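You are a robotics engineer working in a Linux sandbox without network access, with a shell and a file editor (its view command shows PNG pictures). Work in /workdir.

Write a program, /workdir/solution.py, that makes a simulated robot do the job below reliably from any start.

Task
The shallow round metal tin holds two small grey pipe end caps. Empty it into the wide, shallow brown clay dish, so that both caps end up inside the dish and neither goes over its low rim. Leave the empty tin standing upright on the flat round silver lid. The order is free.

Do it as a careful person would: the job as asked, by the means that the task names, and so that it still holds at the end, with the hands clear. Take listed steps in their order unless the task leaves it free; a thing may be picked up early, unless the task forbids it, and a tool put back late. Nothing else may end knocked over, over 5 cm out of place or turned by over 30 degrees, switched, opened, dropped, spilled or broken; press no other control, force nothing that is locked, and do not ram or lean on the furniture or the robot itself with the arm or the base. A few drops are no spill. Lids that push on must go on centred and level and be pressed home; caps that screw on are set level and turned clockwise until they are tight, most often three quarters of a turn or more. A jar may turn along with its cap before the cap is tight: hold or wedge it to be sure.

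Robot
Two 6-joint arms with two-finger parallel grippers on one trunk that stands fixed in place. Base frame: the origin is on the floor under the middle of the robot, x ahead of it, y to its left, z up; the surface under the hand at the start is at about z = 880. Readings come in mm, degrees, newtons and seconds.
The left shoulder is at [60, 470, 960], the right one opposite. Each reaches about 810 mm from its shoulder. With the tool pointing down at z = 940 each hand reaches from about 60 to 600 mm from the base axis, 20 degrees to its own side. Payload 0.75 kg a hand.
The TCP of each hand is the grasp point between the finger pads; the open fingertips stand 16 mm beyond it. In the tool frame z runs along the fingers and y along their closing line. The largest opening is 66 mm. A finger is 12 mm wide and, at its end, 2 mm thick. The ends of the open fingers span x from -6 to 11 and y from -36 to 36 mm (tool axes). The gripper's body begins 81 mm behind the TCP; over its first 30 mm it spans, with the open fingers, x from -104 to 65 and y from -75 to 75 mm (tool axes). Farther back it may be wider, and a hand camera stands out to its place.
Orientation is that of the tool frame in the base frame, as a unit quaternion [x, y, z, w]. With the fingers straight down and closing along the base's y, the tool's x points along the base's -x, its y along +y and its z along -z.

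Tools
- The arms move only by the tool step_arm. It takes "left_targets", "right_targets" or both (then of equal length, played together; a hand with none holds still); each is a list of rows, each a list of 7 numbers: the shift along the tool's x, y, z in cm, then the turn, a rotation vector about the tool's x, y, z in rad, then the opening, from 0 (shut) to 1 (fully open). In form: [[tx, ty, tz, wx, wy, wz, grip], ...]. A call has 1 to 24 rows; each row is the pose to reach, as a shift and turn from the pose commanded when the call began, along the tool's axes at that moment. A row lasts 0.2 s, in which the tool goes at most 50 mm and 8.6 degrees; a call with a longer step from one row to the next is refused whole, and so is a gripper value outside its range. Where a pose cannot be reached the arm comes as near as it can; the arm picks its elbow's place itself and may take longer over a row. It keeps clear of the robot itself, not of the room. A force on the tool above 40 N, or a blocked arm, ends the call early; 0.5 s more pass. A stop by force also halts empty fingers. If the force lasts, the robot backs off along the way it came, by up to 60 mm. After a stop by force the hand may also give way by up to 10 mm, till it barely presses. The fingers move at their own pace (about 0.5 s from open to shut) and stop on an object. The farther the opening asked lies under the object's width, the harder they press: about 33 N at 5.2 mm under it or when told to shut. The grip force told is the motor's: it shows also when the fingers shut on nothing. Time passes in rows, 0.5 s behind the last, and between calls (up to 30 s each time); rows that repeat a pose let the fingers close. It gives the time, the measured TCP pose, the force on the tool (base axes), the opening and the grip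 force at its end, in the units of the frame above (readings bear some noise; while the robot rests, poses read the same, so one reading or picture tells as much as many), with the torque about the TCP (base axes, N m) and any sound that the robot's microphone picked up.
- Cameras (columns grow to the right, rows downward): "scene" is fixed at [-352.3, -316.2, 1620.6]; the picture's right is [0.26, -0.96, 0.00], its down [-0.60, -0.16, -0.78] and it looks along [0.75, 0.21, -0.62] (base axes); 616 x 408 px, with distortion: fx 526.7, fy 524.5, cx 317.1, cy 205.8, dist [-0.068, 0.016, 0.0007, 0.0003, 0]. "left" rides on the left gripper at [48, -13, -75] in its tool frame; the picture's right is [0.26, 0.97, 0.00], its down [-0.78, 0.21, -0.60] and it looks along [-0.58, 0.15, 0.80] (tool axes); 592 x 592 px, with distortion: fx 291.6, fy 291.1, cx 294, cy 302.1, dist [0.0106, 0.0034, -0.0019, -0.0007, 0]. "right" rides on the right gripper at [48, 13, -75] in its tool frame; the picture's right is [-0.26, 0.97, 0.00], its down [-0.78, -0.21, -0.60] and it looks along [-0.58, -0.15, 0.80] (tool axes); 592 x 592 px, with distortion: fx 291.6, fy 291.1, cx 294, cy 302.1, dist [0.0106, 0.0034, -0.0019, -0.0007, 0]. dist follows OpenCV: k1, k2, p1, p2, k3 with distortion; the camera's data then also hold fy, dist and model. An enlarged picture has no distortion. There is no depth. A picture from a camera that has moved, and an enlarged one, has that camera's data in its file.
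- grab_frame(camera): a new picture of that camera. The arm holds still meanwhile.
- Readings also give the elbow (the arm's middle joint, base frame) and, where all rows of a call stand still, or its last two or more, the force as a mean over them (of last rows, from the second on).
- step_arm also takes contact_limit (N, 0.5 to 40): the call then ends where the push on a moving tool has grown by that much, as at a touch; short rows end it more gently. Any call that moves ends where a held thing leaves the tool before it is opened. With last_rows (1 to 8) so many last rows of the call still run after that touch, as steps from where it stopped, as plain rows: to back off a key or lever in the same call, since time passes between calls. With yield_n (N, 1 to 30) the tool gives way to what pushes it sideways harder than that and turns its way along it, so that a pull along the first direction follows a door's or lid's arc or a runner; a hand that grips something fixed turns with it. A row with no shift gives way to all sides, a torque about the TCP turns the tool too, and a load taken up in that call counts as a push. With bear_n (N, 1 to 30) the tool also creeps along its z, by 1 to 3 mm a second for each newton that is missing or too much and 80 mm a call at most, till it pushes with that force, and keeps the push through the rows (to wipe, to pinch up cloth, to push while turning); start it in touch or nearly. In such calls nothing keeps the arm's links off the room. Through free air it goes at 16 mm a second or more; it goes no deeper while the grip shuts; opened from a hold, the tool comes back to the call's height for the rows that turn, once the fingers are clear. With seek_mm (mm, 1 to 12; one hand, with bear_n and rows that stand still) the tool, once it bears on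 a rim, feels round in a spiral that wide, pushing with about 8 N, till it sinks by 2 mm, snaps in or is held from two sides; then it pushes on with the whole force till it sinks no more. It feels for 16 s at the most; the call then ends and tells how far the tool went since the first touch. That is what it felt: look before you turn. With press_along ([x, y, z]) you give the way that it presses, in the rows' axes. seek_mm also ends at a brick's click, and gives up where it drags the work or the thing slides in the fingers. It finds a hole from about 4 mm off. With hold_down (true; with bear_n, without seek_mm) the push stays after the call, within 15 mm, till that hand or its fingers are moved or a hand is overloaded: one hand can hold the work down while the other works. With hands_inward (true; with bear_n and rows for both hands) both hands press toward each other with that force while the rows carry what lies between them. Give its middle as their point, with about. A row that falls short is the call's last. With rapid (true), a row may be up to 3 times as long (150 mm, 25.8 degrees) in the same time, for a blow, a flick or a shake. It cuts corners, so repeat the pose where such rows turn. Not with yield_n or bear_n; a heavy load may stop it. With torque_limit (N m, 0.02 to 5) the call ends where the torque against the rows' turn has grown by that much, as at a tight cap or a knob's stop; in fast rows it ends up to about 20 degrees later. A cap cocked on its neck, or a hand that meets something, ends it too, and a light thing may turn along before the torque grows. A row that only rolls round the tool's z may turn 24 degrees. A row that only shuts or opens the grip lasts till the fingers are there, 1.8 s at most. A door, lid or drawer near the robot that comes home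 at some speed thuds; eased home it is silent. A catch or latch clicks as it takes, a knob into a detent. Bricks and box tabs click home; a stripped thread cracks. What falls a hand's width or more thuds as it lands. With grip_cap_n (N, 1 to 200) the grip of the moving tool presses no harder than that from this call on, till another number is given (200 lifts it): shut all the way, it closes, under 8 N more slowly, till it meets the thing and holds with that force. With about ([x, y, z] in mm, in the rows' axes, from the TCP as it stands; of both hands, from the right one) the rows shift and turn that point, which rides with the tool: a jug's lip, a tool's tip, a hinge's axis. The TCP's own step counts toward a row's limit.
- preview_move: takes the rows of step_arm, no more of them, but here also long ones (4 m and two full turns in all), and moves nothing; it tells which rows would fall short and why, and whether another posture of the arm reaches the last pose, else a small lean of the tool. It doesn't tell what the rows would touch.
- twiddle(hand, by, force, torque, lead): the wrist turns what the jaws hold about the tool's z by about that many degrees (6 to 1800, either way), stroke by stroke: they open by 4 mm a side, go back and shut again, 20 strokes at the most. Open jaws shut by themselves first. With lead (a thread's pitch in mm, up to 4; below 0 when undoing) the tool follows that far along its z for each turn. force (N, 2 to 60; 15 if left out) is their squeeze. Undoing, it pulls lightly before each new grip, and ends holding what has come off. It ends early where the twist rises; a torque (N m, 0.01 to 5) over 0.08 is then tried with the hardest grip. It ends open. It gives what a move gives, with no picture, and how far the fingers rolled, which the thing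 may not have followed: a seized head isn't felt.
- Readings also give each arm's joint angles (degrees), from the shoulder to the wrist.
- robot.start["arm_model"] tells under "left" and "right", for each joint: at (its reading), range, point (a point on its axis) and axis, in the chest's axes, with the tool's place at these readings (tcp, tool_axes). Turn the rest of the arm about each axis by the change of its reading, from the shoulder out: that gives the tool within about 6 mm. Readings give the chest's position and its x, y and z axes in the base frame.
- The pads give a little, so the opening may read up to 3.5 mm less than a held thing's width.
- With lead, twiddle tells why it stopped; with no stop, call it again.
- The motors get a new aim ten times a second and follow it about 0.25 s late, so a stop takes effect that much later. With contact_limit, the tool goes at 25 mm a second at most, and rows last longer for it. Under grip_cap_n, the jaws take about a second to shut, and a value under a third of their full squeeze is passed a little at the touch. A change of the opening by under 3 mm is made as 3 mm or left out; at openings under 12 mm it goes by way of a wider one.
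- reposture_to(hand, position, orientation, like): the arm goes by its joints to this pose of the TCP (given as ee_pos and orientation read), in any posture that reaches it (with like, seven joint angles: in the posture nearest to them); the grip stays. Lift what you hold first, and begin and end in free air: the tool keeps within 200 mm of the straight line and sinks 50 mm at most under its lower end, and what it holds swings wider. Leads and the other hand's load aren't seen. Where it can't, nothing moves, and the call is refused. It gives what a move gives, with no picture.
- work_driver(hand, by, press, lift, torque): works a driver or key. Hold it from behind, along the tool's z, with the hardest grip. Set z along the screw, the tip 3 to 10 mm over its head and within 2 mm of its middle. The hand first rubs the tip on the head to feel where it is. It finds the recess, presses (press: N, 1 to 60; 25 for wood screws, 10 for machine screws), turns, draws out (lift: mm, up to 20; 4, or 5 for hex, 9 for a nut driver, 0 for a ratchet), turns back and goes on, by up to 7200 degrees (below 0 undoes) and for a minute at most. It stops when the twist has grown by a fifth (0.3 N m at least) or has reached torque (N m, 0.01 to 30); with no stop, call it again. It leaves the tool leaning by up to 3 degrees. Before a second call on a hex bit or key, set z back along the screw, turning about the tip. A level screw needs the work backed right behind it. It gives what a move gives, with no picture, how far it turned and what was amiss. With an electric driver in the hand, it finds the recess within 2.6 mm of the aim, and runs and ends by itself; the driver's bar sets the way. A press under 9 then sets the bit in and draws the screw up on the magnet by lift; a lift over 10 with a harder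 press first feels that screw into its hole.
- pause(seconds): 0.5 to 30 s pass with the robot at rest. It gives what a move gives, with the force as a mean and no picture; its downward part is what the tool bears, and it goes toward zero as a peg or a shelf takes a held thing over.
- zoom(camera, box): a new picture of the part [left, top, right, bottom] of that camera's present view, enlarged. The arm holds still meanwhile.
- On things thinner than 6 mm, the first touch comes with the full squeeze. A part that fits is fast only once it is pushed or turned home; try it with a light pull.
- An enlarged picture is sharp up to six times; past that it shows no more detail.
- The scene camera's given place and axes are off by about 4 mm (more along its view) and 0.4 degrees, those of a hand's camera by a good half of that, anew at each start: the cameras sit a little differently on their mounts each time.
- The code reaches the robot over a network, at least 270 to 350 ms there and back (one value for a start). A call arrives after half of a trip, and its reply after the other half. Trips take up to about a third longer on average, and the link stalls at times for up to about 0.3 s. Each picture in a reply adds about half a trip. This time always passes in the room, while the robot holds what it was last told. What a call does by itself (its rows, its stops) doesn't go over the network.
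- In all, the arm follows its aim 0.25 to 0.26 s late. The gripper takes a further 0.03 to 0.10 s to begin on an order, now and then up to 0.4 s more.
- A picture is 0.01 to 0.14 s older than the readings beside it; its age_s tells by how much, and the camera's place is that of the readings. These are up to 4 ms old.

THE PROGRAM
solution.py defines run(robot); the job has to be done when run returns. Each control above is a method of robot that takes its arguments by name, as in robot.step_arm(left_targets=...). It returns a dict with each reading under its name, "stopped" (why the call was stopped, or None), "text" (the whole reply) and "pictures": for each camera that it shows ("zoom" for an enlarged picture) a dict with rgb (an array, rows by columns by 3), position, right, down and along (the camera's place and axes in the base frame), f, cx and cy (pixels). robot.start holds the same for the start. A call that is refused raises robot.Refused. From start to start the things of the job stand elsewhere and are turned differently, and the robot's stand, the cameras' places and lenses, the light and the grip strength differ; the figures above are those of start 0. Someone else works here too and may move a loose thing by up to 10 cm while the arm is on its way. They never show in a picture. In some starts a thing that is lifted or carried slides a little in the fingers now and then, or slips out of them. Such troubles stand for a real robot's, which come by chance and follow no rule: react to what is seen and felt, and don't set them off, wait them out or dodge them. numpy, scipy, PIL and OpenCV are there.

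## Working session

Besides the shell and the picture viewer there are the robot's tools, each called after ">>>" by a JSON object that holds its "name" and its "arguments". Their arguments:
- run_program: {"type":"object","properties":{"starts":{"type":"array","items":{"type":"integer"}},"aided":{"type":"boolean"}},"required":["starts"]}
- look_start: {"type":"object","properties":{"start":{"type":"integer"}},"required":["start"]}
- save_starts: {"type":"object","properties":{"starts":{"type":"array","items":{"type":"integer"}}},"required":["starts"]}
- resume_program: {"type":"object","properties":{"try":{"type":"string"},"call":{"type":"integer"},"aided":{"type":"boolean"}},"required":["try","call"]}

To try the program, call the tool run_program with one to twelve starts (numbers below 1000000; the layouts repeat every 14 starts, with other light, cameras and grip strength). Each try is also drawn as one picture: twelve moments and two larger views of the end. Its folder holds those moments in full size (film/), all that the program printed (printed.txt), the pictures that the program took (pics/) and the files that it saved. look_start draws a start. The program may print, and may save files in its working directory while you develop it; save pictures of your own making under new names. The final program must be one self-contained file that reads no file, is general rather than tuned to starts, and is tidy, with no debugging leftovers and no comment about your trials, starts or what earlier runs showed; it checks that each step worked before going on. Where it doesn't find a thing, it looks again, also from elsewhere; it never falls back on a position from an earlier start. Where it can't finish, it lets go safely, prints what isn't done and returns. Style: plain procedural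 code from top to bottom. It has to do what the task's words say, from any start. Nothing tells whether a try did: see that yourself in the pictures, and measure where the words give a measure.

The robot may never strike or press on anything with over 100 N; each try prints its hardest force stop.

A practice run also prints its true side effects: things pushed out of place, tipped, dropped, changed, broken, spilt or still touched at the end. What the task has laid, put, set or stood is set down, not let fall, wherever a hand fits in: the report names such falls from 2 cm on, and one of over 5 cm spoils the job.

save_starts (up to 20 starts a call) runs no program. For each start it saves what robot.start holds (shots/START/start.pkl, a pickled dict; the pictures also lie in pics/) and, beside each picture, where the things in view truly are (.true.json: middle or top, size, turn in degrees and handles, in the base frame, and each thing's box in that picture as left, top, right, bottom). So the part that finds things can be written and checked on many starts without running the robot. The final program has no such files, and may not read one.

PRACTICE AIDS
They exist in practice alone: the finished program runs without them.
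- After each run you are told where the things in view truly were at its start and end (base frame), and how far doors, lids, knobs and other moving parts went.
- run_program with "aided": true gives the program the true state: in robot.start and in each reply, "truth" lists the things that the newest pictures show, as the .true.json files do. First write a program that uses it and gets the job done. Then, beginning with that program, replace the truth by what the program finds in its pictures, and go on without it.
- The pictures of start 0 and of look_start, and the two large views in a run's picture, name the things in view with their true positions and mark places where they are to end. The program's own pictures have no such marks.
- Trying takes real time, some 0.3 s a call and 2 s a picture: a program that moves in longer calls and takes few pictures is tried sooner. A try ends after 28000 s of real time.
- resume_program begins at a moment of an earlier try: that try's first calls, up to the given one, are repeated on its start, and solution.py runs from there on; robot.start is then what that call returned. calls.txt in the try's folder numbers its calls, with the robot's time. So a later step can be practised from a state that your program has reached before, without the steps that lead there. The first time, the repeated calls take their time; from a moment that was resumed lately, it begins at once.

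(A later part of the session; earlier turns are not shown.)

>>> {"name": "run_program", "arguments": {"starts": [46,48,55,38], "aided": true}}

```text
start 46: the program ran to its end; ended at 111 s after 54 calls; force stops 0; side effects: none; picture: runs/015_start46/film.png
truly, at the start (base frame, mm): pipe end cap middle [460.0, -150.0, 893.0], turned -90.0 degrees; clay dish middle [460.0, -310.0, 898.0], turned -90.0 degrees; pipe end cap middle [460.0, -190.0, 893.0], turned -90.0 degrees; pad tin middle [460.0, -170.0, 895.0], turned -90.0 degrees; tin lid middle [447.0, -48.0, 882.0], turned -166.0 degrees; forty millimetre deck screw middle [318.0, -361.0, 883.0], turned -60.0 degrees; forty millimetre deck screw middle [366.0, -343.0, 883.0], turned -20.0 degrees; tap spout middle [632.0, 569.0, 976.0], turned to -40.0 degrees (shut -60.0, open 60.0); motor oil can middle [455.0, -515.0, 1047.0], turned -94.0 degrees; forty millimetre deck screw middle [312.0, -85.0, 883.0], turned -72.0 degrees; forty millimetre deck screw middle [355.0, -80.0, 883.0], turned -5.0 degrees; tap lever middle [726.0, 472.0, 998.0], turned to -0.0 degrees (shut 0.0, open 30.0); rusty nipple middle [559.0, -204.0, 894.0], turned -102.0 degrees; duct tape middle [336.0, -7.0, 905.0], turned -90.0 degrees; pole clamp middle [553.0, -55.0, 1059.0], turned -90.0 degrees; coffee maker stop button middle [671.0, -230.0, 1112.0], slid to -0.0 (shut 0.0, open 4.0)
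truly, at the end (base frame, mm): pipe end cap middle [437.0, -326.0, 893.0], turned 10.0 degrees; clay dish middle [460.0, -310.0, 898.0], turned -90.0 degrees; pipe end cap middle [415.0, -321.0, 895.0], turned 131.0 degrees; pad tin middle [445.0, -48.0, 899.0], turned -17.0 degrees; forty millimetre deck screw middle [312.0, -85.0, 883.0], turned -72.0 degrees; forty millimetre deck screw middle [355.0, -80.0, 883.0], turned -5.0 degrees; forty millimetre deck screw middle [366.0, -343.0, 883.0], turned -20.0 degrees; forty millimetre deck screw middle [318.0, -361.0, 883.0], turned -60.0 degrees; duct tape middle [336.0, -7.0, 905.0], turned -90.0 degrees; tap spout middle [632.0, 569.0, 976.0], turned to -40.0 degrees (shut -60.0, open 60.0); pole clamp middle [553.0, -55.0, 1059.0], turned -90.0 degrees; rusty nipple middle [559.0, -204.0, 894.0], turned -102.0 degrees; tap lever middle [726.0, 472.0, 998.0], turned to -0.0 degrees (shut 0.0, open 30.0); motor oil can middle [455.0, -515.0, 1047.0], turned -94.0 degrees; corroded flat bar middle [621.0, -190.0, 912.0], turned -102.0 degrees; old pipe middle [614.0, -188.0, 892.0], turned -89.0 degrees
truly, parts that move: tap spout turns from -60 (shut) to 60 (open) degrees: -40 at the start, -40 to -40 on the way, -40 at the end; tap lever turns from 0 (shut) to 30 (open) degrees: -0 at the start, -0 to -0 on the way, -0 at the end; coffee maker stop button slides from 0 (shut) to 4 (open) mm: -0 at the start, -0 to -0 on the way, -0 at the end; brew button slides from 0 (shut) to 4 (open) mm: -0 at the start, -0 to -0 on the way, -0 at the end

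start 48: the program ran to its end; ended at 123 s after 56 calls; force stops 0; side effects: none; picture: runs/015_start48/film.png
truly, at the start (base frame, mm): pipe end cap middle [339.0, -200.0, 893.0], turned -92.0 degrees; clay dish middle [410.0, -360.0, 898.0], turned -90.0 degrees; pipe end cap middle [337.0, -240.0, 893.0], turned -92.0 degrees; pad tin middle [338.0, -220.0, 895.0], turned -92.0 degrees; tin lid middle [375.0, -116.0, 882.0], turned -90.0 degrees; tap spout middle [582.0, 519.0, 976.0], turned to -40.0 degrees (shut -60.0, open 60.0); forty millimetre deck screw middle [268.0, -411.0, 883.0], turned -60.0 degrees; forty millimetre deck screw middle [316.0, -393.0, 883.0], turned -20.0 degrees; forty millimetre deck screw middle [262.0, -135.0, 883.0], turned -72.0 degrees; motor oil can middle [405.0, -565.0, 1047.0], turned -94.0 degrees; tap lever middle [676.0, 422.0, 998.0], turned to -0.0 degrees (shut 0.0, open 30.0); forty millimetre deck screw middle [305.0, -130.0, 883.0], turned -5.0 degrees; rusty nipple middle [509.0, -254.0, 894.0], turned -102.0 degrees; duct tape middle [286.0, -57.0, 905.0], turned -90.0 degrees; pole clamp middle [503.0, -105.0, 1059.0], turned -90.0 degrees; coffee maker stop button middle [621.0, -280.0, 1112.0], slid to -0.0 (shut 0.0, open 4.0)
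truly, at the end (base frame, mm): pipe end cap middle [388.0, -382.0, 893.0], turned 72.0 degrees; clay dish middle [410.0, -360.0, 898.0], turned -90.0 degrees; pipe end cap middle [366.0, -378.0, 895.0], turned 129.0 degrees; pad tin middle [376.0, -117.0, 899.0], turned -43.0 degrees; tap spout middle [582.0, 519.0, 976.0], turned to -40.0 degrees (shut -60.0, open 60.0); forty millimetre deck screw middle [262.0, -135.0, 883.0], turned -72.0 degrees; forty millimetre deck screw middle [305.0, -130.0, 883.0], turned -5.0 degrees; forty millimetre deck screw middle [316.0, -393.0, 883.0], turned -20.0 degrees; forty millimetre deck screw middle [268.0, -411.0, 883.0], turned -60.0 degrees; pole clamp middle [503.0, -105.0, 1059.0], turned -90.0 degrees; duct tape middle [286.0, -57.0, 905.0], turned -90.0 degrees; rusty nipple middle [509.0, -254.0, 894.0], turned -102.0 degrees; tap lever middle [676.0, 422.0, 998.0], turned to -0.0 degrees (shut 0.0, open 30.0); corroded flat bar middle [571.0, -240.0, 912.0], turned -102.0 degrees; old pipe middle [564.0, -238.0, 892.0], turned -89.0 degrees; motor oil can middle [405.0, -565.0, 1047.0], turned -94.0 degrees
truly, parts that move: tap spout turns from -60 (shut) to 60 (open) degrees: -40 at the start, -40 to -40 on the way, -40 at the end; tap lever turns from 0 (shut) to 30 (open) degrees: -0 at the start, -0 to -0 on the way, -0 at the end; coffee maker stop button slides from 0 (shut) to 4 (open) mm: -0 at the start, -0 to -0 on the way, -0 at the end

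start 55: the program ran to its end; ended at 121 s after 58 calls; force stops 0; side effects: none; picture: runs/015_start55/film.png
truly, at the start (base frame, mm): pipe end cap middle [460.0, -150.0, 893.0], turned -90.0 degrees; clay dish middle [460.0, -310.0, 898.0], turned -90.0 degrees; pipe end cap middle [460.0, -190.0, 893.0], turned -90.0 degrees; pad tin middle [460.0, -170.0, 895.0], turned -90.0 degrees; tin lid middle [441.0, -42.0, 882.0], turned 87.0 degrees; duct tape middle [336.0, -7.0, 905.0], turned -90.0 degrees; forty millimetre deck screw middle [312.0, -85.0, 883.0], turned -72.0 degrees; forty millimetre deck screw middle [355.0, -80.0, 883.0], turned -5.0 degrees; pole clamp middle [553.0, -55.0, 1059.0], turned -90.0 degrees; drip emitter middle [496.0, 69.0, 890.0], turned -90.0 degrees; forty millimetre deck screw middle [318.0, -361.0, 883.0], turned -60.0 degrees; motor oil can middle [455.0, -515.0, 1047.0], turned -94.0 degrees; forty millimetre deck screw middle [366.0, -343.0, 883.0], turned -20.0 degrees; coffee maker stop button middle [671.0, -230.0, 1112.0], slid to -0.0 (shut 0.0, open 4.0); rusty nipple middle [559.0, -204.0, 894.0], turned -102.0 degrees; brew button middle [673.0, -190.0, 1112.0], slid to -0.0 (shut 0.0, open 4.0)
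truly, at the end (base frame, mm): pipe end cap middle [438.0, -354.0, 895.0], turned -24.0 degrees; clay dish middle [460.0, -310.0, 898.0], turned -90.0 degrees; pipe end cap middle [411.0, -324.0, 895.0], turned 106.0 degrees; pad tin middle [437.0, -43.0, 899.0], turned -11.0 degrees; tin lid middle [441.0, -42.0, 882.0], turned 87.0 degrees; forty millimetre deck screw middle [312.0, -85.0, 883.0], turned -72.0 degrees; forty millimetre deck screw middle [355.0, -80.0, 883.0], turned -5.0 degrees; forty millimetre deck screw middle [366.0, -343.0, 883.0], turned -20.0 degrees; forty millimetre deck screw middle [318.0, -361.0, 883.0], turned -60.0 degrees; duct tape middle [336.0, -7.0, 905.0], turned -90.0 degrees; pole clamp middle [553.0, -55.0, 1059.0], turned -90.0 degrees; rusty nipple middle [559.0, -204.0, 894.0], turned -102.0 degrees; motor oil can middle [455.0, -515.0, 1047.0], turned -94.0 degrees; corroded flat bar middle [621.0, -190.0, 912.0], turned -102.0 degrees; old pipe middle [614.0, -188.0, 892.0], turned -89.0 degrees; corroded pipe middle [641.0, -195.0, 891.0], turned -89.0 degrees
truly, parts that move: coffee maker stop button slides from 0 (shut) to 4 (open) mm: -0 at the start, -0 to -0 on the way, -0 at the end; brew button slides from 0 (shut) to 4 (open) mm: -0 at the start, -0 to -0 on the way, -0 at the end; tap spout turns from -60 (shut) to 60 (open) degrees: -40 at the start, -40 to -40 on the way, -40 at the end; coffee pad drawer slides from 0 (shut) to 95 (open) mm: 0 at the start, 0 to 0 on the way, 0 at the end

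start 38: the program ran to its end; ended at 121 s after 62 calls; force stops 0; side effects: none; picture: runs/015_start38/film.png
truly, at the start (base frame, mm): pipe end cap middle [460.0, -150.0, 893.0], turned -90.0 degrees; clay dish middle [460.0, -310.0, 898.0], turned -90.0 degrees; pipe end cap middle [460.0, -190.0, 893.0], turned -90.0 degrees; pad tin middle [460.0, -170.0, 895.0], turned -90.0 degrees; tin lid middle [452.0, -45.0, 882.0], turned -179.0 degrees; forty millimetre deck screw middle [318.0, -361.0, 883.0], turned -60.0 degrees; forty millimetre deck screw middle [366.0, -343.0, 883.0], turned -20.0 degrees; tap spout middle [632.0, 569.0, 976.0], turned to -40.0 degrees (shut -60.0, open 60.0); motor oil can middle [455.0, -515.0, 1047.0], turned -94.0 degrees; forty millimetre deck screw middle [312.0, -85.0, 883.0], turned -72.0 degrees; forty millimetre deck screw middle [355.0, -80.0, 883.0], turned -5.0 degrees; rusty nipple middle [559.0, -204.0, 894.0], turned -102.0 degrees; tap lever middle [726.0, 472.0, 998.0], turned to -0.0 degrees (shut 0.0, open 30.0); duct tape middle [336.0, -7.0, 905.0], turned -90.0 degrees; pole clamp middle [553.0, -55.0, 1059.0], turned -90.0 degrees; coffee maker stop button middle [671.0, -230.0, 1112.0], slid to -0.0 (shut 0.0, open 4.0)
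truly, at the end (base frame, mm): pipe end cap middle [426.0, -348.0, 895.0], turned 124.0 degrees; clay dish middle [460.0, -310.0, 898.0], turned -90.0 degrees; pipe end cap middle [415.0, -328.0, 895.0], turned 124.0 degrees; pad tin middle [450.0, -43.0, 899.0], turned -16.0 degrees; forty millimetre deck screw middle [312.0, -85.0, 883.0], turned -72.0 degrees; forty millimetre deck screw middle [355.0, -80.0, 883.0], turned -5.0 degrees; forty millimetre deck screw middle [366.0, -343.0, 883.0], turned -20.0 degrees; forty millimetre deck screw middle [318.0, -361.0, 883.0], turned -60.0 degrees; duct tape middle [336.0, -7.0, 905.0], turned -90.0 degrees; tap spout middle [632.0, 569.0, 976.0], turned to -40.0 degrees (shut -60.0, open 60.0); pole clamp middle [553.0, -55.0, 1059.0], turned -90.0 degrees; rusty nipple middle [559.0, -204.0, 894.0], turned -102.0 degrees; tap lever middle [726.0, 472.0, 998.0], turned to -0.0 degrees (shut 0.0, open 30.0); motor oil can middle [455.0, -515.0, 1047.0], turned -94.0 degrees; corroded flat bar middle [621.0, -190.0, 912.0], turned -102.0 degrees; old pipe middle [614.0, -188.0, 892.0], turned -89.0 degrees
truly, parts that move: tap spout turns from -60 (shut) to 60 (open) degrees: -40 at the start, -40 to -40 on the way, -40 at the end; tap lever turns from 0 (shut) to 30 (open) degrees: -0 at the start, -0 to -0 on the way, -0 at the end; coffee maker stop button slides from 0 (shut) to 4 (open) mm: -0 at the start, -0 to -0 on the way, -0 at the end; brew button slides from 0 (shut) to 4 (open) mm: -0 at the start, -0 to -0 on the way, -0 at the end
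```

```bash
cd /workdir && cp dev/main.py dev/main_015.py; cat > dev/gs.py <<'E'
# grip summary: openings while holding, in-hand estimates, true tilt at first look
import sys,re,glob
for d in sorted(sum([glob.glob('/workdir/runs/%s*'%a) for a in sys.argv[1:]],[])):
    t=open(d+'/trace.txt').read()
    ops=[float(x) for x in re.findall(r' op ([\d.]+)',t) if float(x)<12]
    o=[]
    for x in ops:
        if not o or abs(x-o[-1])>0.25: o.append(x)
    held=[[round(float(v)) for v in m.split()[2:5]] for m in re.findall(r'held (?:True )?\[([^\]]*)\]',t)]
    print(d.split('/')[-1].replace('start',''),o,str(held).replace(' ',''),'!!' if '!!' in t else '')
E
python dev/gs.py 012 013 015 | cut -c1-150
```

```text
012_19 [4.7] [[0,3,-1],[5,0,3],[6,-1,2],[3,2,-1],[3,1,-1]] 
012_44 [3.9, 3.5] [[0,0,-4],[-1,1,-5],[-1,1,-5],[-2,1,-7],[-2,-1,-8]] 
012_45 [4.6, 4.1] [[4,1,1],[4,1,1],[6,-1,4],[4,3,-4],[3,2,-4]] !!
012_46 [3.7, 3.1, 2.8, 3.1] [[4,5,-4],[3,6,2],[3,5,-6],[1,2,-14],[2,1,-11]] !!
013_47 [4.6] [[-2,1,3],[1,0,2],[1,0,2],[0,1,0],[0,1,-2]] 
013_48 [2.1, 4.5, 3.8, 3.1, 2.4] [[-19,-19,5],[4,2,-4],[0,3,-13],[-3,3,-22],[-3,1,-26]] !!
013_49 [4.6] [[-1,1,6],[0,1,6],[1,1,4],[3,3,0],[1,4,0]] !!
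013_50 [6.5, 6.2] [[3,1,2],[2,2,0],[2,3,-1],[2,1,4],[3,2,-1]] !!
013_51 [4.7, 4.3] [[-1,0,-8],[-1,2,-8],[2,6,-10],[1,4,-8],[1,4,-14]] 
013_52 [4.6, 4.3] [[1,1,1],[1,1,0],[2,2,-1],[2,2,1],[1,2,-1]] 
013_53 [4.0, 3.6] [[4,5,1],[4,6,-1],[3,5,-1],[4,4,-3],[2,6,-5]] 
013_54 [4.5, 3.8, 3.5, 2.9] [[1,1,0],[2,2,0],[0,2,-9],[-1,2,-12],[-1,2,-14]] !!
013_55 [3.8, 6.0, 5.6, 4.4, 3.2] [[2,4,-2],[2,6,0],[2,6,-1],[3,4,2],[2,4,-3],[1,-1,0],[-1,1,0],[-1,2,-11],[2,0,-12],[0,1,-13],[1,2,-2],[1,2,1]] !!
013_56 [5.7, 6.0, 2.6, 2.2] [[-1,1,-2],[-1,0,9],[-4,1,14],[-8,2,6],[-10,4,11],[-3,-1,-30]] 
015_38 [3.6] [[3,-1,3],[2,2,0],[3,3,-1],[2,0,6],[1,3,-2]] 
015_46 [4.3, 4.0] [[3,2,0],[0,4,3],[2,3,2],[3,3,-2],[3,2,-2]] 
015_48 [4.2, 3.8, 3.1, 2.8] [[2,3,-2],[0,5,-2],[1,4,-8],[0,2,-11],[1,1,-11]] 
015_55 [3.6] [[2,4,-2],[1,5,-2],[2,6,-3],[4,4,2],[3,4,-3]] 
```

```bash
cd /workdir && wc -l dev/main.py && sed -n 1,330p dev/main.py
```

```text
1038 dev/main.py
"""Tip the caps from the tin into the clay dish, then stand the tin on the lid (right arm).

All places are measured in one frame, that of a top view of the counter taken by the scene
camera. Matching the counter's grain in a hand picture to that view tells where the hand truly
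is. Poses are 4 x 4 matrices, in mm; angles are in degrees.
"""
import cv2
import numpy as np
from numpy.linalg import inv, norm
from scipy.optimize import least_squares
from scipy.spatial.transform import Rotation

TOP = 880.0                                 # height of the counter
TIN_R, TIN_H, TIN_FLOOR = 46.0, 30.0, 4.0
DISH_R, DISH_H, DISH_FLOOR = 75.0, 37.0, 6.0
LID_R, LID_H = 39.6, 4.0
CAP_R, CAP_H = 10.5, 18.0
RIMS = {'dish': (DISH_R, DISH_H), 'tin': (TIN_R, TIN_H), 'lid': (LID_R, LID_H)}
SURE = {'dish': 0.3, 'tin': 0.5, 'lid': 0.45}   # the least likeness that counts as found
AREA = (180, -680), (760, 160)              # the counter within the right arm's reach
JOINTS = [0, 1, 3, 4, 5, 6]
FULL_OPENING = 66.0
LEANS = (40, 30, 15, 0)                     # of the hand at the grip; from 30 on the tin can be tipped out
GRIP_DEPTH = 14.0
GRIP_FORCE = 10.0                           # a hard pinch would wedge the curved wall out of the fingers


class Setback(Exception):
    """A step did not work out."""


# ---------------------------------------------------------------- geometry

def turn(axis, degrees):
    return Rotation.from_euler(axis, degrees, degrees=True).as_matrix()


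def pose(R=np.eye(3), p=(0, 0, 0)):
    T = np.eye(4)
    T[:3, :3], T[:3, 3] = R, p
    return T


def nudge(v):
    return pose(Rotation.from_rotvec(v[3:], degrees=True).as_matrix(), v[:3])


def gap(A, B):
    """Shift and turn that lead from B to A."""
    return np.r_[A[:3, 3] - B[:3, 3], Rotation.from_matrix(A[:3, :3] @ B[:3, :3].T).as_rotvec(degrees=True)]


def place(T, points):
    return np.asarray(points, float) @ T[:3, :3].T + T[:3, 3]


def raised(T, height):
    return pose(p=(0, 0, height)) @ T


def circle(radius, z=0.0, n=72):
    a = np.arange(n) * 2 * np.pi / n
    return np.c_[radius * np.cos(a), radius * np.sin(a), np.full(n, z)]


def grid(lo, hi, z, step=1.0):
    X, Y = np.meshgrid(np.arange(lo[0], hi[0], step), np.arange(lo[1], hi[1], step))
    return np.stack([X, Y, np.full_like(X, z, float)], -1).astype(float)


def tilt_of(T):
    return np.degrees(np.arccos(np.clip(T[2, 2], -1, 1)))


def hand_pose(point, heading, lean):
    """Fingers down, then leant so that they point along the heading, with the camera on top."""
    return pose(turn('z', heading) @ turn('y', -lean) @ np.diag([1.0, -1, -1]), point)


def grip_pose(lean):
    """The hand on the tin's wall, in the tin's frame (origin in the rim's middle, lip along x)."""
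    T = hand_pose((0, 0, 0), 0, lean)
    T[:3, 3] = np.array([10.0, 1 - TIN_R, -GRIP_DEPTH]) - T[:3, :3] @ [4, 0, 16]
    return T


def hand_gap(points, opening):
    """Distance from points in the tool frame to the fingers, rail, cameras and wrist."""
    x, y, z = np.moveaxis(points, -1, 0)
    along = [-78, -62, -52, -38, 16]
    finger = ((np.interp(z, along, [-16, -22, -22, -16, 0]), np.interp(z, along, [6, 5, 4, 3, 0]), -78),
              (np.interp(z, along, [25, 32, 33, 24, 10]), np.interp(z, along, [26, 25, 25, 22, 2]), 16),
              (x, np.abs(y) - opening / 2, z))
    boxes = [((-20, -76, -103), (28, 76, -76)), ((23, 3, -97), (66, 23, -77)),
             ((-108, -24, -137), (-30, 24, -96)), ((-35, -35, -240), (35, 35, -100))]
    parts = [finger] + [(lo, hi, (x, y, z)) for lo, hi in boxes]
    return np.min([np.sqrt(sum(np.maximum(np.maximum(a - v, v - b), 0) ** 2 for a, b, v in zip(*part)))
                   for part in parts], 0)


# ---------------------------------------------------------------- the arm

def arm_of(start):
    model = start['arm_model']['right']
    chest = pose(np.array(start['chest axes']).T, start['chest position'])
    axes = np.array(model['axis'])[JOINTS] @ chest[:3, :3].T
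    tool = pose(Rotation.from_matrix(np.array(model['tool_axes']).T).as_matrix(), model['tcp'])
    limits = np.array(model['range'], float)[JOINTS]
    limits[2, 0] = 28                       # the elbow never straightens
    return {'at': np.array(model['at'])[JOINTS], 'range': limits,
            'point': place(chest, np.array(model['point'])[JOINTS]),
            'axis': axes / norm(axes, axis=1)[:, None], 'tool': chest @ tool}


def chain(arm, q):
    """The tool's pose and each joint's point and axis at the angles q."""
    T, points, axes = np.eye(4), [], []
    turns = Rotation.from_rotvec(arm['axis'] * (q - arm['at'])[:, None], degrees=True).as_matrix()
    for R, point, axis in zip(turns, arm['point'], arm['axis']):
        points.append(place(T, point))
        axes.append(T[:3, :3] @ axis)
        T = T @ pose(R, point - R @ point)
    return T @ arm['tool'], np.array(points), np.array(axes)


def forward(arm, q):
    return chain(arm, q)[0]


def solve(arm, T, q, planar=False):
    """Joint angles near q for the pose T, and how far they miss it. Planar: the forearm does not roll."""
    lever = 60 if planar else 200
    for _ in range(50):
        now, points, axes = chain(arm, q)
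        miss = gap(T, now) * np.r_[1, 1, 1, [np.radians(lever)] * 3]
        J = np.c_[np.cross(axes, now[:3, 3] - points), axes * lever].T
        J[:, 3] *= not planar
        step = np.degrees(np.linalg.solve(J.T @ J + 25 * np.eye(6), J.T @ miss))
        if np.abs(step).max() < 0.005:
            break
        q = np.clip(q + step * min(1, 10 / np.abs(step).max()), *arm['range'].T)
    return q, norm(miss)


def read_pose(reply):
    return pose(Rotation.from_quat(reply['right_orientation']).as_matrix(), reply['right_ee_pos'])


def begin(robot):
    start = robot.start
    arm = arm_of(start)
    return {'robot': robot, 'arm': arm, 'reply': start, 'command': read_pose(start), 'opening': FULL_OPENING,
            'aim': arm['at'].copy(), 'way': np.zeros(6),
            'lag': np.array([[0, 1.3, 0.5, 0, 0, 0], [0, -0.4, -0.35, 0, 0, 0]]),
            'mount': inv(read_pose(start)) @ camera_of(start['pictures']['right'])['T'],
            'scene': camera_of(start['pictures']['scene']), 'sightings': [], 'errors': np.zeros(18),
            'world': np.eye(4), 'map': None, 'bare': None, 'masks': {},
            'blocked': [], 'at': {}, 'slope': np.eye(3), 'grip': None, 'held': None, 'lifted': False, 'pours': 0}


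def read_joints(S):
    return solve(S['arm'], read_pose(S['reply']), np.array(S['reply']['right_joint angles'])[JOINTS])[0]


def true_pose(S, q):
    return S['world'] @ forward(S['arm'], q + S['errors'][:6])


def here(S):
    return true_pose(S, read_joints(S))


def joints_for(S, T, q, planar=False):
    q, miss = solve(S['arm'], inv(S['world']) @ T, q + S['errors'][:6], planar)
    return q - S['errors'][:6], miss


def bearing(S, point):
    """Direction from the shoulder to a point."""
    x, y = (np.asarray(point)[:2] - place(S['world'], S['arm']['point'][0])[:2])
    return np.degrees(np.arctan2(y, x))


def heading_of(S, T):
    """The hand's heading, counted so that the wrist never has to wind through its stop."""
    away = bearing(S, T[:3, 3])
    return away + (np.degrees(np.arctan2(T[0, 1], -T[1, 1])) - away + 320) % 360 - 320


def route(S, A, B, pivot=np.eye(4)):
    """Poses from A to B on which the pivot, a frame that rides with the tool, goes straight."""
    a, b = heading_of(S, A), heading_of(S, B)
    A, B = A @ pivot, B @ pivot
    first = turn('z', -a) @ A[:3, :3]
    swing = gap(pose(turn('z', -b) @ B[:3, :3]), pose(first))
    shift = B[:3, 3] - A[:3, 3]
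    n = int(max(norm(shift) / 10, (abs(b - a) + norm(swing)) / 3)) + 1
    return [pose(turn('z', a + (b - a) * k) @ nudge(swing * k)[:3, :3] @ first, A[:3, 3] + shift * k) @ inv(pivot)
            for k in np.arange(1, n + 1) / n]


def plan(S, poses, planar=False):
    """Joint angles along the poses, or None if the arm cannot follow them."""
    path = [S['aim']]
    for T in poses:
        q, miss = joints_for(S, T, path[-1], planar)
        if miss > (8 if planar else 3):
            return None
        path.append(q)


def within_reach(S, poses):
    """The poses, bent toward the shoulder as far as it takes for the arm to follow them, or None."""
    inward = turn('z', bearing(S, poses[-1][:3, 3])) @ [-1, 0, 0]
    for bow in (0, 30, 60, 100):
        bent = [pose(p=inward * bow * np.sin(np.pi * (k + 1) / len(poses))) @ T for k, T in enumerate(poses)]
        if plan(S, bent) is not None:
            return bent
    return None


def send(S, commands, **limits):
    """Play the commanded poses, as rows relative to the pose commanded before."""
    for first in range(0, len(commands), 24):
        part = commands[first:first + 24]
        steps = [gap(inv(S['command']) @ T, np.eye(4)) for T in part]
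        rows = [[*map(float, s[:3] / 10), *map(float, np.radians(s[3:])), S['opening'] / FULL_OPENING] for s in steps]
        S['reply'] = S['robot'].step_arm(right_targets=rows, **limits)
        S['command'] = part[-1]
        if S['reply']['stopped']:
            S['command'], S['aim'] = read_pose(S['reply']), read_joints(S)
            raise Setback('the arm %s' % S['reply']['stopped'])
        if 'out of reach' in S['reply']['text']:
            S['command'], S['aim'] = read_pose(S['reply']), read_joints(S)
            S['reply'] = S['robot'].reposture_to(hand='right', position=S['reply']['right_ee_pos'],
                                                 orientation=S['reply']['right_orientation'],
                                                 like=S['reply']['right_joint angles'])
            raise Setback('the arm fell short')


def follow(S, poses, mm=25, degrees=7, planar=False, free=True):
    """Go through true poses at a pace per row. Each joint is led by the lag it has shown that way."""
    path = poses and plan(S, poses, planar)
    if path is None:
        raise Setback('a place is out of reach')
    tools = [forward(S['arm'], q) for q in path]
    spans = [max(norm(g[:3]) / mm, norm(g[3:]) / degrees, 1e-6) for g in map(gap, tools[1:], tools[:-1])]
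    clock = np.r_[0, np.cumsum(spans)]
    commands = [S['command']]
    for t in np.linspace(0, clock[-1], int(clock[-1]) + 2)[1:]:
        q = np.array([np.interp(t, clock, column) for column in path.T])
        S['way'] = np.clip(S['way'] + (q - S['aim']) / 0.15, -1, 1)
        S['aim'] = q
        lag = (S['lag'][0] * (1 - S['way']) + S['lag'][1] * (1 + S['way'])) / 2
        T, last = forward(S['arm'], q - lag), commands[-1]
        g = gap(T, last)
        n = int(max(norm(g[:3]) / 48, norm(g[3:]) / 8.4)) + 1
        commands += [pose(nudge(g * k / n)[:3, :3] @ last[:3, :3], last[:3, 3] + g[:3] * k / n) for k in range(1, n + 1)]
    send(S, commands[1:] + commands[-1:])
    if free and abs(S['aim'][4]) > 12:
        left = np.clip(read_joints(S) - S['aim'], -1, 1)
        S['lag'] += 0.8 * left * np.array([1 - S['way'], 1 + S['way']]) / 2


def way_to(S, T):
    return within_reach(S, route(S, true_pose(S, S['aim']), T))


def travel(S, T, **how):
    follow(S, way_to(S, T), **how)


def settle(S, T, within, **how):
    """Go to T and correct until the hand is there."""
    travel(S, T, **how)
    for _ in range(4):
        if norm(gap(T, here(S))[:3]) < within:
            return
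        S['aim'] = read_joints(S)
        follow(S, [T])


def set_fingers(S, opening):
    S['opening'] = opening
    send(S, [S['command']] * 4, grip_cap_n=GRIP_FORCE)


def holding(S):
    return S['opening'] == 0 and S['reply']['right_opening'] > 1.2


def park_left(robot):
    """Move the idle left hand aside if it is in the right arm's way."""
    x, y, z = robot.start['left_ee_pos']
    if y < 330:
        shift = Rotation.from_quat(robot.start['left_orientation']).inv().apply([min(300 - x, 0), 400 - y, max(1150 - z, 0)])
        n = int(norm(shift) / 35) + 1
        robot.step_arm(left_targets=[[*map(float, shift / 10 * k / n), 0, 0, 0, 1] for k in range(1, n + 1)])


# ---------------------------------------------------------------- pictures

def camera_of(picture):
    R = Rotation.from_matrix(np.array([picture['right'], picture['down'], picture['along']], float).T).as_matrix()
    rgb = np.asarray(picture['rgb'], np.float32)
    return {'T': pose(R, picture['position']), 'f': np.array([picture['f'], picture.get('fy', picture['f'])]),
            'c': np.array([picture['cx'], picture['cy']]), 'dist': picture.get('dist', np.zeros(5)),
            'rgb': rgb, 'open': np.ones(rgb.shape[:2], np.float32)}


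def project(cam, points):
    P = place(inv(cam['T']), points)
    depth = np.where(P[..., 2] > 0.3 * norm(P, axis=-1), P[..., 2], np.nan)
    x, y = P[..., 0] / depth, P[..., 1] / depth
    k1, k2, p1, p2, k3 = cam['dist']
    r2 = x * x + y * y
    s = 1 + r2 * (k1 + r2 * (k2 + r2 * k3))
    return np.stack([x * s + 2 * p1 * x * y + p2 * (r2 + 2 * x * x),
                     y * s + p1 * (r2 + 2 * y * y) + 2 * p2 * x * y], -1) * cam['f'] + cam['c']


def rays(cam, shape, step=1):
    """Points 1 mm deep on the lines of sight of every step-th pixel, taking the lens as ideal."""
    pixels = grid((step / 2 - 0.5,) * 2, (shape[1] - 0.5, shape[0] - 0.5), 1, step)
    pixels[..., :2] = (pixels[..., :2] - cam['c']) / cam['f']
    return pixels


def sample(image, pixels, border=cv2.BORDER_REPLICATE):
```

```bash
cd /workdir && sed -n 330,700p dev/main.py
```

```text
def sample(image, pixels, border=cv2.BORDER_REPLICATE):
    pixels = np.nan_to_num(pixels, nan=-9).clip(-9, 9999).astype(np.float32)
    return cv2.remap(image, pixels, None, cv2.INTER_LINEAR, borderMode=border)


def view(cam, points):
    """The colours that a camera shows at a grid of points, and which of them it can see."""
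    pixels = project(cam, points)
    return sample(cam['rgb'], pixels), sample(cam['open'], pixels, cv2.BORDER_CONSTANT) > 0.99


def blur(image, sigma):
    return cv2.GaussianBlur(np.asarray(image, np.float32), (0, 0), sigma)


def disc(width):
    return cv2.getStructuringElement(cv2.MORPH_ELLIPSE, (width, width))


def grain(cam, points):
    rgb, seen = view(cam, points)
    grey = np.log(rgb.mean(2) + 10)
    return (blur(grey, 0.8) - blur(grey, 4)) * seen, seen


def edges(rgb, sigma=0.8):
    """Edge directions as doubled angles, of length near 1 on a clear edge."""
    logs = blur(np.log(rgb + 10), sigma)
    slope = cv2.Sobel(logs, -1, 1, 0) + 1j * cv2.Sobel(logs, -1, 0, 1)
    doubled = (slope * slope).sum(2)
    energy = blur((np.abs(slope) ** 2).sum(2), sigma) + 0.05
    return blur(np.dstack([doubled.real, doubled.imag]), sigma) / energy[..., None]


def scene_view(S, points, times=3):
    """An enlarged view that shows these points, joined from as many pictures as that takes."""
    scene = S['scene']
    rows, columns = scene['open'].shape
    cam = dict(scene, f=scene['f'] * times, c=scene['c'] * times, dist=np.zeros(5))
    cam['rgb'] = np.zeros((rows * times, columns * times, 3), np.float32)
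    cam['open'] = np.zeros((rows * times, columns * times), np.float32)
    wanted = project(scene, points).reshape(-1, 2)
    wanted = wanted[((wanted > 3) & (wanted < (columns - 4, rows - 4))).all(1)]
    size = np.array([columns, rows]) / times
    sight = place(cam['T'], rays(cam, cam['open'].shape) * 1000)
    while len(wanted):
        band = wanted[wanted[:, 1] < wanted[:, 1].min() + size[1] - 10]
        spare = np.maximum(size - np.ptp(band, axis=0), 10)
        corner = np.clip(band.min(0) - spare / 2, 0, (columns - 1, rows - 1) - size)
        box = [int(v) for v in (*corner, *(corner + size))]
        rgb, seen = view(camera_of(S['robot'].zoom(camera='scene', box=box)['pictures']['zoom']), sight)
        cam['rgb'][seen], cam['open'][seen] = rgb[seen], 1
        wanted = wanted[~((wanted >= corner) & (wanted <= corner + size - 2)).all(1)]
    return cam


def scene_near(S, reach, *points):
    return scene_view(S, np.array([point + circle(radius) for point in points for radius in (reach / 2, reach)]))


# ---------------------------------------------------------------- where the hand truly is

def grain_matches(S, cam, reach, half=11):
    """Pairs of counter points: where the picture puts a patch of grain, and where the map has it."""
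    G, known = S['map']
    texture, seen = grain(cam, G)
    stride = int(np.clip(np.sqrt(seen.sum()) / 24, 5, 16))
    pairs = []
    for i in range(half, G.shape[0] - half, stride):
        for j in range(half, G.shape[1] - half, stride):
            patch = np.s_[i - half:i + half + 1, j - half:j + half + 1]
            if not seen[patch].all() or np.median(np.abs(texture[patch])) < 0.02:
                continue
            top, left = max(0, i - half - reach), max(0, j - half - reach)
            fit = cv2.matchTemplate(known[top:i + half + reach + 1, left:j + half + reach + 1],
                                    texture[patch], cv2.TM_CCOEFF_NORMED)
            a, b = np.unravel_index(fit.argmax(), fit.shape)
            if fit[a, b] > 0.5 and 0 < a < fit.shape[0] - 1 and 0 < b < fit.shape[1] - 1:
                fine = [(u - w) / (2 * (u - 2 * v + w) - 1e-9) for u, v, w in (fit[a, b - 1:b + 2], fit[a - 1:a + 2, b])]
                pairs.append((G[i, j], G[top + a + half, left + b + half] + [*fine, 0]))
    return np.array(pairs).reshape(-1, 2, 3)


def locate(S, cam, doubt):
    """The camera's true pose from the counter's grain, or None. doubt: how far off it may be, in mm."""
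    for reach, tolerance in ((doubt, 3.0), (8, 1.5), (4, 1.0)):
        pairs = grain_matches(S, cam, reach)
        if len(pairs) < 12:
            return None
        warp, good = cv2.findHomography(pairs[:, 0, :2].copy(), pairs[:, 1, :2].copy(), cv2.RANSAC, tolerance)
        if warp is None or good.sum() < 12:
            return None
        pairs = pairs[good.ravel() > 0]
        pixels = project(cam, pairs[:, 0])

        def misses(v):
            off = project(dict(cam, T=cam['T'] @ nudge(v)), pairs[:, 1]) - pixels
            return np.r_[np.nan_to_num(off, nan=99).ravel(), v / [30, 30, 30, 6, 6, 6]]

        best = least_squares(misses, np.zeros(6), loss='soft_l1')
        cam = dict(cam, T=cam['T'] @ nudge(best.x))
    spread = 0.4 * np.sqrt(np.diag(inv(best.jac.T @ best.jac)))
    return cam['T'] if spread[:3].max() < 0.8 else None


def eye(S):
    return S['mount'] @ nudge(S['errors'][12:])


def calibrate(S, q, camera):
    """Fit the errors of the joints, the map and the camera's mount to all sightings so far."""
    S['sightings'].append((q, camera))
    usual = np.r_[1, 1, 1, 3, 3, 3, 12, 12, 4, 0.5, 0.5, 0.5, 1.5, 1.5, 4, 0.3, 0.3, 0.3]
    middle = pose(p=(*np.mean(AREA, 0), TOP))

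    def misses(e):
        world, mount = middle @ nudge(e[6:12]) @ inv(middle), S['mount'] @ nudge(e[12:])
        offs = [gap(world @ forward(S['arm'], q + e[:6]) @ mount, T) / [0.7, 0.7, 0.7, 0.2, 0.2, 0.2]
                for q, T in S['sightings']]
        return np.r_[np.ravel(offs), e / usual]

    if S['held'] is None:
        S['errors'] = least_squares(misses, S['errors'], loss='soft_l1', f_scale=2, max_nfev=8).x
    S['world'] = camera @ inv(forward(S['arm'], q + S['errors'][:6]) @ eye(S))


def past_fingers(S, cam):
    """Which pixels of a hand picture the fingers leave free."""
    opening = round(S['reply']['right_opening'] / 2) * 2
    if opening not in S['masks']:
        sight = rays(cam, cam['open'].shape, 4)
        gaps = [hand_gap(place(S['mount'], sight * depth), opening) for depth in np.arange(16, 115, 2.5)]
        free = (np.min(gaps, 0) > 1.2).astype(np.float32)
        S['masks'][opening] = cv2.resize(free, cam['open'].shape[::-1])
    return S['masks'][opening]


def look(S, picture=None):
    """A hand picture with its true pose. 'located' tells whether the counter confirmed that pose."""
    cam = camera_of(picture or S['robot'].grab_frame(camera='right')['pictures']['right'])
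    q = solve(S['arm'], cam['T'] @ inv(S['mount']), read_joints(S))[0]
    cam.update(T=true_pose(S, q) @ eye(S), open=past_fingers(S, cam))
    found = locate(S, cam, 20 if len(S['sightings']) > 1 else 45)
    if found is not None:
        calibrate(S, q, found)
        cam['T'] = found
        if S['held'] is None:
            note_bare(S, cam)
    return dict(cam, located=found is not None, tool=cam['T'] @ inv(eye(S)))


# ---------------------------------------------------------------- finding things

def busyness(image, weight, sigma):
    """The contrast in the direction that has least: high on specks and small things, low on a long edge."""
    dy, dx = np.gradient(image) * np.asarray(weight, np.float32)
    a, b, c = blur(dx * dx, sigma), blur(dy * dy, sigma), blur(dx * dy, sigma)
    return np.sqrt(np.maximum((a + b) / 2 - np.hypot((a - b) / 2, c), 0))


def grainy(cam, points):
    """Where a camera shows the speckled counter."""
    rgb, seen = view(cam, points)
    grey = np.log(rgb.mean(2) + 10)
    least = busyness(blur(grey, 0.8) - blur(grey, 2.1), 1, 2)
    least *= np.interp(blur(rgb.mean(2), 3), [160, 210, 245], [1, 1.8, 5])     # glare washes it out
    usual = max(np.percentile(least[seen], 80), 0.025) if seen.any() else 1
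    return (cv2.medianBlur((least > 0.42 * usual).astype(np.uint8), 9) > 0) & seen


def clay(rgb):
    r, g, b = np.moveaxis(blur(rgb, 1.0) + 5, -1, 0)
    return (r > 1.25 * g) & (r > 1.45 * b) & (g > 0.95 * b)


def ramp(value, none, full):
    return np.clip((value - none) / (full - none), 0, 1)


def spread_over(image, kernel):
    return cv2.filter2D(np.asarray(image, np.float32), -1, kernel, borderType=cv2.BORDER_CONSTANT)


def mean_over(image, seen, kernel):
    return spread_over(image * seen, kernel) / np.maximum(spread_over(seen, kernel), 0.05 * kernel.sum())


def likeness(cam, name, plane, reach):
    """Places on a plane, and how much each looks like the middle of the thing's rim."""
    radius = RIMS[name][0]
    edge = int(radius) + 12
    G = place(plane, grid((-reach - edge,) * 2, (reach + edge,) * 2, 0))
    y, x = np.mgrid[-edge:edge + 1, -edge:edge + 1]
    r, doubled = np.hypot(x, y), 2 * np.arctan2(y, x)
    rim = np.exp(-0.5 * ((r - radius) / (2.5 if name == 'dish' else 1.0)) ** 2)
    inside, around = 1.0 * (r < radius - 4), 1.0 * (np.abs(r - radius - 7) < 4)
    rgb, seen = view(cam, G)
    field, orange = edges(rgb) * seen[..., None], clay(rgb)
    score = spread_over(field[..., 0], rim * np.cos(doubled)) + spread_over(field[..., 1], rim * np.sin(doubled))
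    shown = spread_over(seen, rim) / rim.sum()
    score /= rim.sum() * np.maximum(shown, 0.5)
    if name == 'dish':
        score *= ramp(mean_over(orange, seen, inside), 0.2, 0.55) * ramp(mean_over(orange, seen, around), 0.6, 0.25)
    else:
        counter = grainy(cam, G)
        grey, warmth = blur(np.log(rgb.mean(2) + 10), 1.5), blur(np.log((rgb[..., 0] + 10) / (rgb[..., 2] + 10)), 1.5)
        if counter.any():
            grey, warmth = grey - np.median(grey[counter]), warmth - np.median(warmth[counter])
        bright, speckled = mean_over(grey, seen, inside), mean_over(counter, seen, inside)
        shading = np.sqrt(np.abs(mean_over(grey ** 2, seen, inside) - bright ** 2))
        free = mean_over(counter | orange, seen, around)
        score *= ramp(free, -0.2, 0.6)
        if name == 'tin':
            score *= ramp(speckled, 0.7, 0.4) * ramp(shading, 0.05, 0.12) * ramp(bright, -0.9, -0.55) * ramp(bright, 0.5, 0.2)
        else:
            score = (score + 0.3 * ramp(free, 0.6, 1) * ramp(shown, 0.3, 0.6)) * ramp(bright, -0.3, 0)
            score *= ramp(speckled, 0.3, 0.1) * ramp(shading, 0.24, 0.12)
        score *= ramp(mean_over(warmth > 0.12, seen, inside), 0.35, 0.1)
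    return G[edge:-edge, edge:-edge], score[edge:-edge, edge:-edge]


def peak(G, score):
    best = np.unravel_index(score.argmax(), score.shape)
    weight = np.maximum(score - 0.85 * score[best], 1e-9) * (norm(G - G[best], axis=-1) < 5)
    return (G * weight[..., None]).sum((0, 1)) / weight.sum(), score[best]


def tin_pose(S):
    return pose(S['slope'], S['at']['tin']) if S['held'] is None else here(S) @ S['held']


def find(S, cams, name, reach=130):
    """Update a thing's place from fresh pictures. Gives how far it has moved, or None if it is not seen."""
    last = S['at'].get(name)
    if last is None:
        last, reach = np.r_[np.mean(AREA, 0), TOP + RIMS[name][1]], int(np.ptp(AREA, axis=0).max() / 2)
    if name != 'tin' and 'tin' in S['at']:
        cams = [hide_tin(cam, tin_pose(S)) for cam in cams]
    views = [likeness(cam, name, pose(S['slope'] if name == 'tin' else np.eye(3), last), reach) for cam in cams]
    G, score = views[0][0], np.max([score for _, score in views], 0)
    score *= ((G[..., :2] > AREA[0]) & (G[..., :2] < AREA[1])).all(-1)
    score *= 1 + ramp(norm(G - last, axis=-1), 10, 5) * (name in S['at'])      # a glimpse will do at the known place
    middle, sure = peak(G, score)
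    if sure < SURE[name]:
        return None
    S['at'][name] = middle
    return norm(middle - last)


def find_fallen_tin(S, cams):
    """Find the tin level or leaning, and fit its whole pose. The hand's picture comes first."""
    best = 0, None
    for tilt, ways in ((0, 1), (12, 8), (24, 12), (36, 16)):
        for way in np.arange(ways) * 360 / ways:
            height = 3 + TIN_R * np.sin(np.radians(tilt)) + TIN_H * np.cos(np.radians(tilt))
            plane = pose(turn('zyz', [-way, tilt, way]), np.r_[S['at']['tin'][:2], TOP + height])
            views = [likeness(cam, 'tin', plane, 110) for cam in cams]
            middle, sure = peak(views[0][0], sum(blur(score, 1.5) for _, score in views))
            if sure > best[0]:
                best = sure, pose(plane[:3, :3], middle)
        if best[0] > 0.3:
            tin, scores = fit_tin(cams, best[1], np.eye(4), [3, 3, 4, 5, 5, 0.01])
            if scores[0] > (0.35 if tilt == 36 else 0.7):
                S['at']['tin'], S['slope'] = tin[:3, 3], tin[:3, :3] if tilt_of(tin) > 5 else np.eye(3)
                return True
    return False


def pick_spots(G, score, least):
    """The places of the highest scores, at least a cap's width apart."""
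    spots = []
    while score.max() > least:
        spots.append(peak(G, score)[0])
        score = score * (norm(G - spots[-1], axis=-1) > 1.7 * CAP_R)
    return spots


def caps_in_dish(S, hand):
    dish = S['at']['dish']
    G = grid(dish[:2] - DISH_R - 25, dish[:2] + DISH_R + 25, TOP + DISH_FLOOR + CAP_H / 2)
    rgb, seen = view(hide_tin(hand, tin_pose(S)), G)
    r = norm(G[..., :2] - dish[:2], axis=-1)
    inside, outside = seen & (r < DISH_R - 7), seen & (r > DISH_R + 12)
    if not (inside.any() and outside.any()):
        return 0
    red, green, blue = np.moveaxis(blur(rgb, 0.7) + 2, -1, 0)
    tint = red - blue * np.median((red / blue)[outside])
    grey = inside & (tint < 0.08 * np.median(tint[inside])) & (green < 1.1 * np.median(red[inside]))
    return len(pick_spots(G, spread_over(grey, disc(17) / disc(17).sum()), 0.8))


def tin_is_empty(S, hand):
    flat = grid((-50, -50), (51, 51), TIN_FLOOR + CAP_H / 2 - TIN_H)
    rgb, seen = view(hand, place(tin_pose(S), flat))
    inside = seen & (norm(flat[..., :2], axis=-1) < TIN_R - 7)
    return busyness(blur(np.log(rgb.mean(2) + 10), 0.7), inside, 7).max() < 0.026


def cap_on_counter(S, hand, near, reach):
    """Where a small grey thing hides grain that the map has, or None."""
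    G, known = S['map']
    texture, seen = grain(hide_tin(hand, tin_pose(S)), G)
    rgb, seen = view(hand, G)[0], seen & (S['bare'] > 0) & (known != 0)
    alike = blur(texture * known, 2.5) / np.sqrt(blur(texture ** 2, 2.5) * blur(known ** 2, 2.5) + 1e-6)
    core, ring = 1.0 * disc(19), 1.0 * (disc(61) - np.pad(disc(41), 10))
    grey = np.log(rgb.mean(2) + 10)
    shade = mean_over(grey, seen, core) - mean_over(grey, seen, ring)
    flat = 1 - mean_over(np.abs(texture), seen, core) / np.maximum(mean_over(np.abs(texture), seen, ring), 0.02)
    score = mean_over(alike, seen, ring) - mean_over(alike, seen, core) + 0.3 * flat.clip(-1, 1)
    score *= (spread_over(seen, core) > 0.7 * core.sum()) & (shade > -0.9) & (shade < 0.3) & ~clay(rgb)
    ground, sure = peak(G, score * (norm(G[..., :2] - near[:2], axis=-1) < reach))
    camera = hand['T'][:3, 3]
    return ground + (camera - ground) * CAP_H / 2 / (camera[2] - TOP) if sure > 0.55 else None


def note_bare(S, cam):
    """Add the bare counter that a picture shows to the map."""
    G, known = S['map']
    speckled = grainy(cam, G)
    new = speckled & (known == 0)
    known[new] = grain(cam, G)[0][new]
    S['bare'] |= cv2.erode(cv2.morphologyEx(speckled.astype(np.uint8), cv2.MORPH_CLOSE, disc(5)), disc(9))


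def clutter(S):
    """Counter points covered by other things than those of the job."""
    G = S['map'][0]
    _, labels, stats, _ = cv2.connectedComponentsWithStats(cv2.morphologyEx(S['bare'], cv2.MORPH_OPEN, disc(11)))
    free = (labels > 0) & (stats[labels, cv2.CC_STAT_AREA] > 4000)
    counter = cv2.morphologyEx(free.astype(np.uint8), cv2.MORPH_OPEN, disc(51))
    if counter.any():
        cv2.fillConvexPoly(counter, cv2.convexHull(cv2.findNonZero(counter)), 1)
    covered = counter * ~free
    for name, middle in S['at'].items():
        covered *= norm(G[..., :2] - middle[:2], axis=-1) > RIMS[name][0] + 20
    return G[::6, ::6][cv2.morphologyEx(covered, cv2.MORPH_OPEN, disc(23))[::6, ::6] > 0]


def fit_tin(cams, anchor, offset, spread):
    """Fit the tin's rim and floor. The tin is at anchor @ change @ offset; spread is the change's likely size."""
    random = np.random.default_rng(0)
    rings = place(offset, [circle(TIN_R), circle(TIN_R - 1, TIN_FLOOR - TIN_H)]).reshape(-1, 3)
    fields = [edges(cam['rgb']) * (cv2.erode(cam['open'], np.ones((9, 9))) > 0.99)[..., None] for cam in cams]
    mean, cov = np.zeros(6), np.diag(np.square(spread))
    for count, soft in [(4000, 4), (2000, 3), (1000, 2.5)] + [(400, 2)] * 4 + [(300, 1.5)] * 8:
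        V = np.vstack([mean, random.multivariate_normal(mean, cov, count)])
        P = place(anchor, rings @ Rotation.from_rotvec(-V[:, 3:], degrees=True).as_matrix() + V[:, None, :3])
        scores = []
        for cam, field in zip(cams, fields):
            pixels = np.nan_to_num(project(cam, P), nan=-9).reshape(2 * len(V), -1, 2)
            along = np.roll(pixels, -1, 1) - np.roll(pixels, 1, 1)
            doubled = 2 * np.arctan2(along[..., 0], -along[..., 1])
            found = sample(blur(field, soft), pixels, cv2.BORDER_CONSTANT)
            scores.append((found[..., 0] * np.cos(doubled) + found[..., 1] * np.sin(doubled)).mean(1).reshape(-1, 2))
        total = 2 * scores[0] @ [1, 0.4] + sum(score[:, 0] for score in scores[1:])
        best = V[np.argsort(0.004 * ((V / spread) ** 2).sum(1) - total)[:25]]
        mean, cov = best.mean(0), 0.7 * np.cov(best.T) + 0.3 * cov
    return anchor @ nudge(mean) @ offset, [score[0, 0] for score in scores]


def measure_grip(S, hand, scene):
    """Update how the tin sits in the fingers."""
    if not holding(S):
        raise Setback('the tin is not in the fingers')
    pinch = pose(p=(0, -TIN_R, -GRIP_DEPTH / 2))
    for cams in ([hand, scene], [hand]):
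        tin, scores = fit_tin(cams, hand['tool'] @ S['grip'] @ pinch, inv(pinch), [1, 1.5, 3, 5, 10, 2.5])
        if scores[0] > 0.2 and scores[-1] > 0.25:
            held = inv(hand['tool']) @ tin
            side = held[:3, :3].T @ [0, -1, 0]
            S['held'] = held @ pose(turn('z', np.degrees(np.arctan2(-side[0], side[1]))))
```

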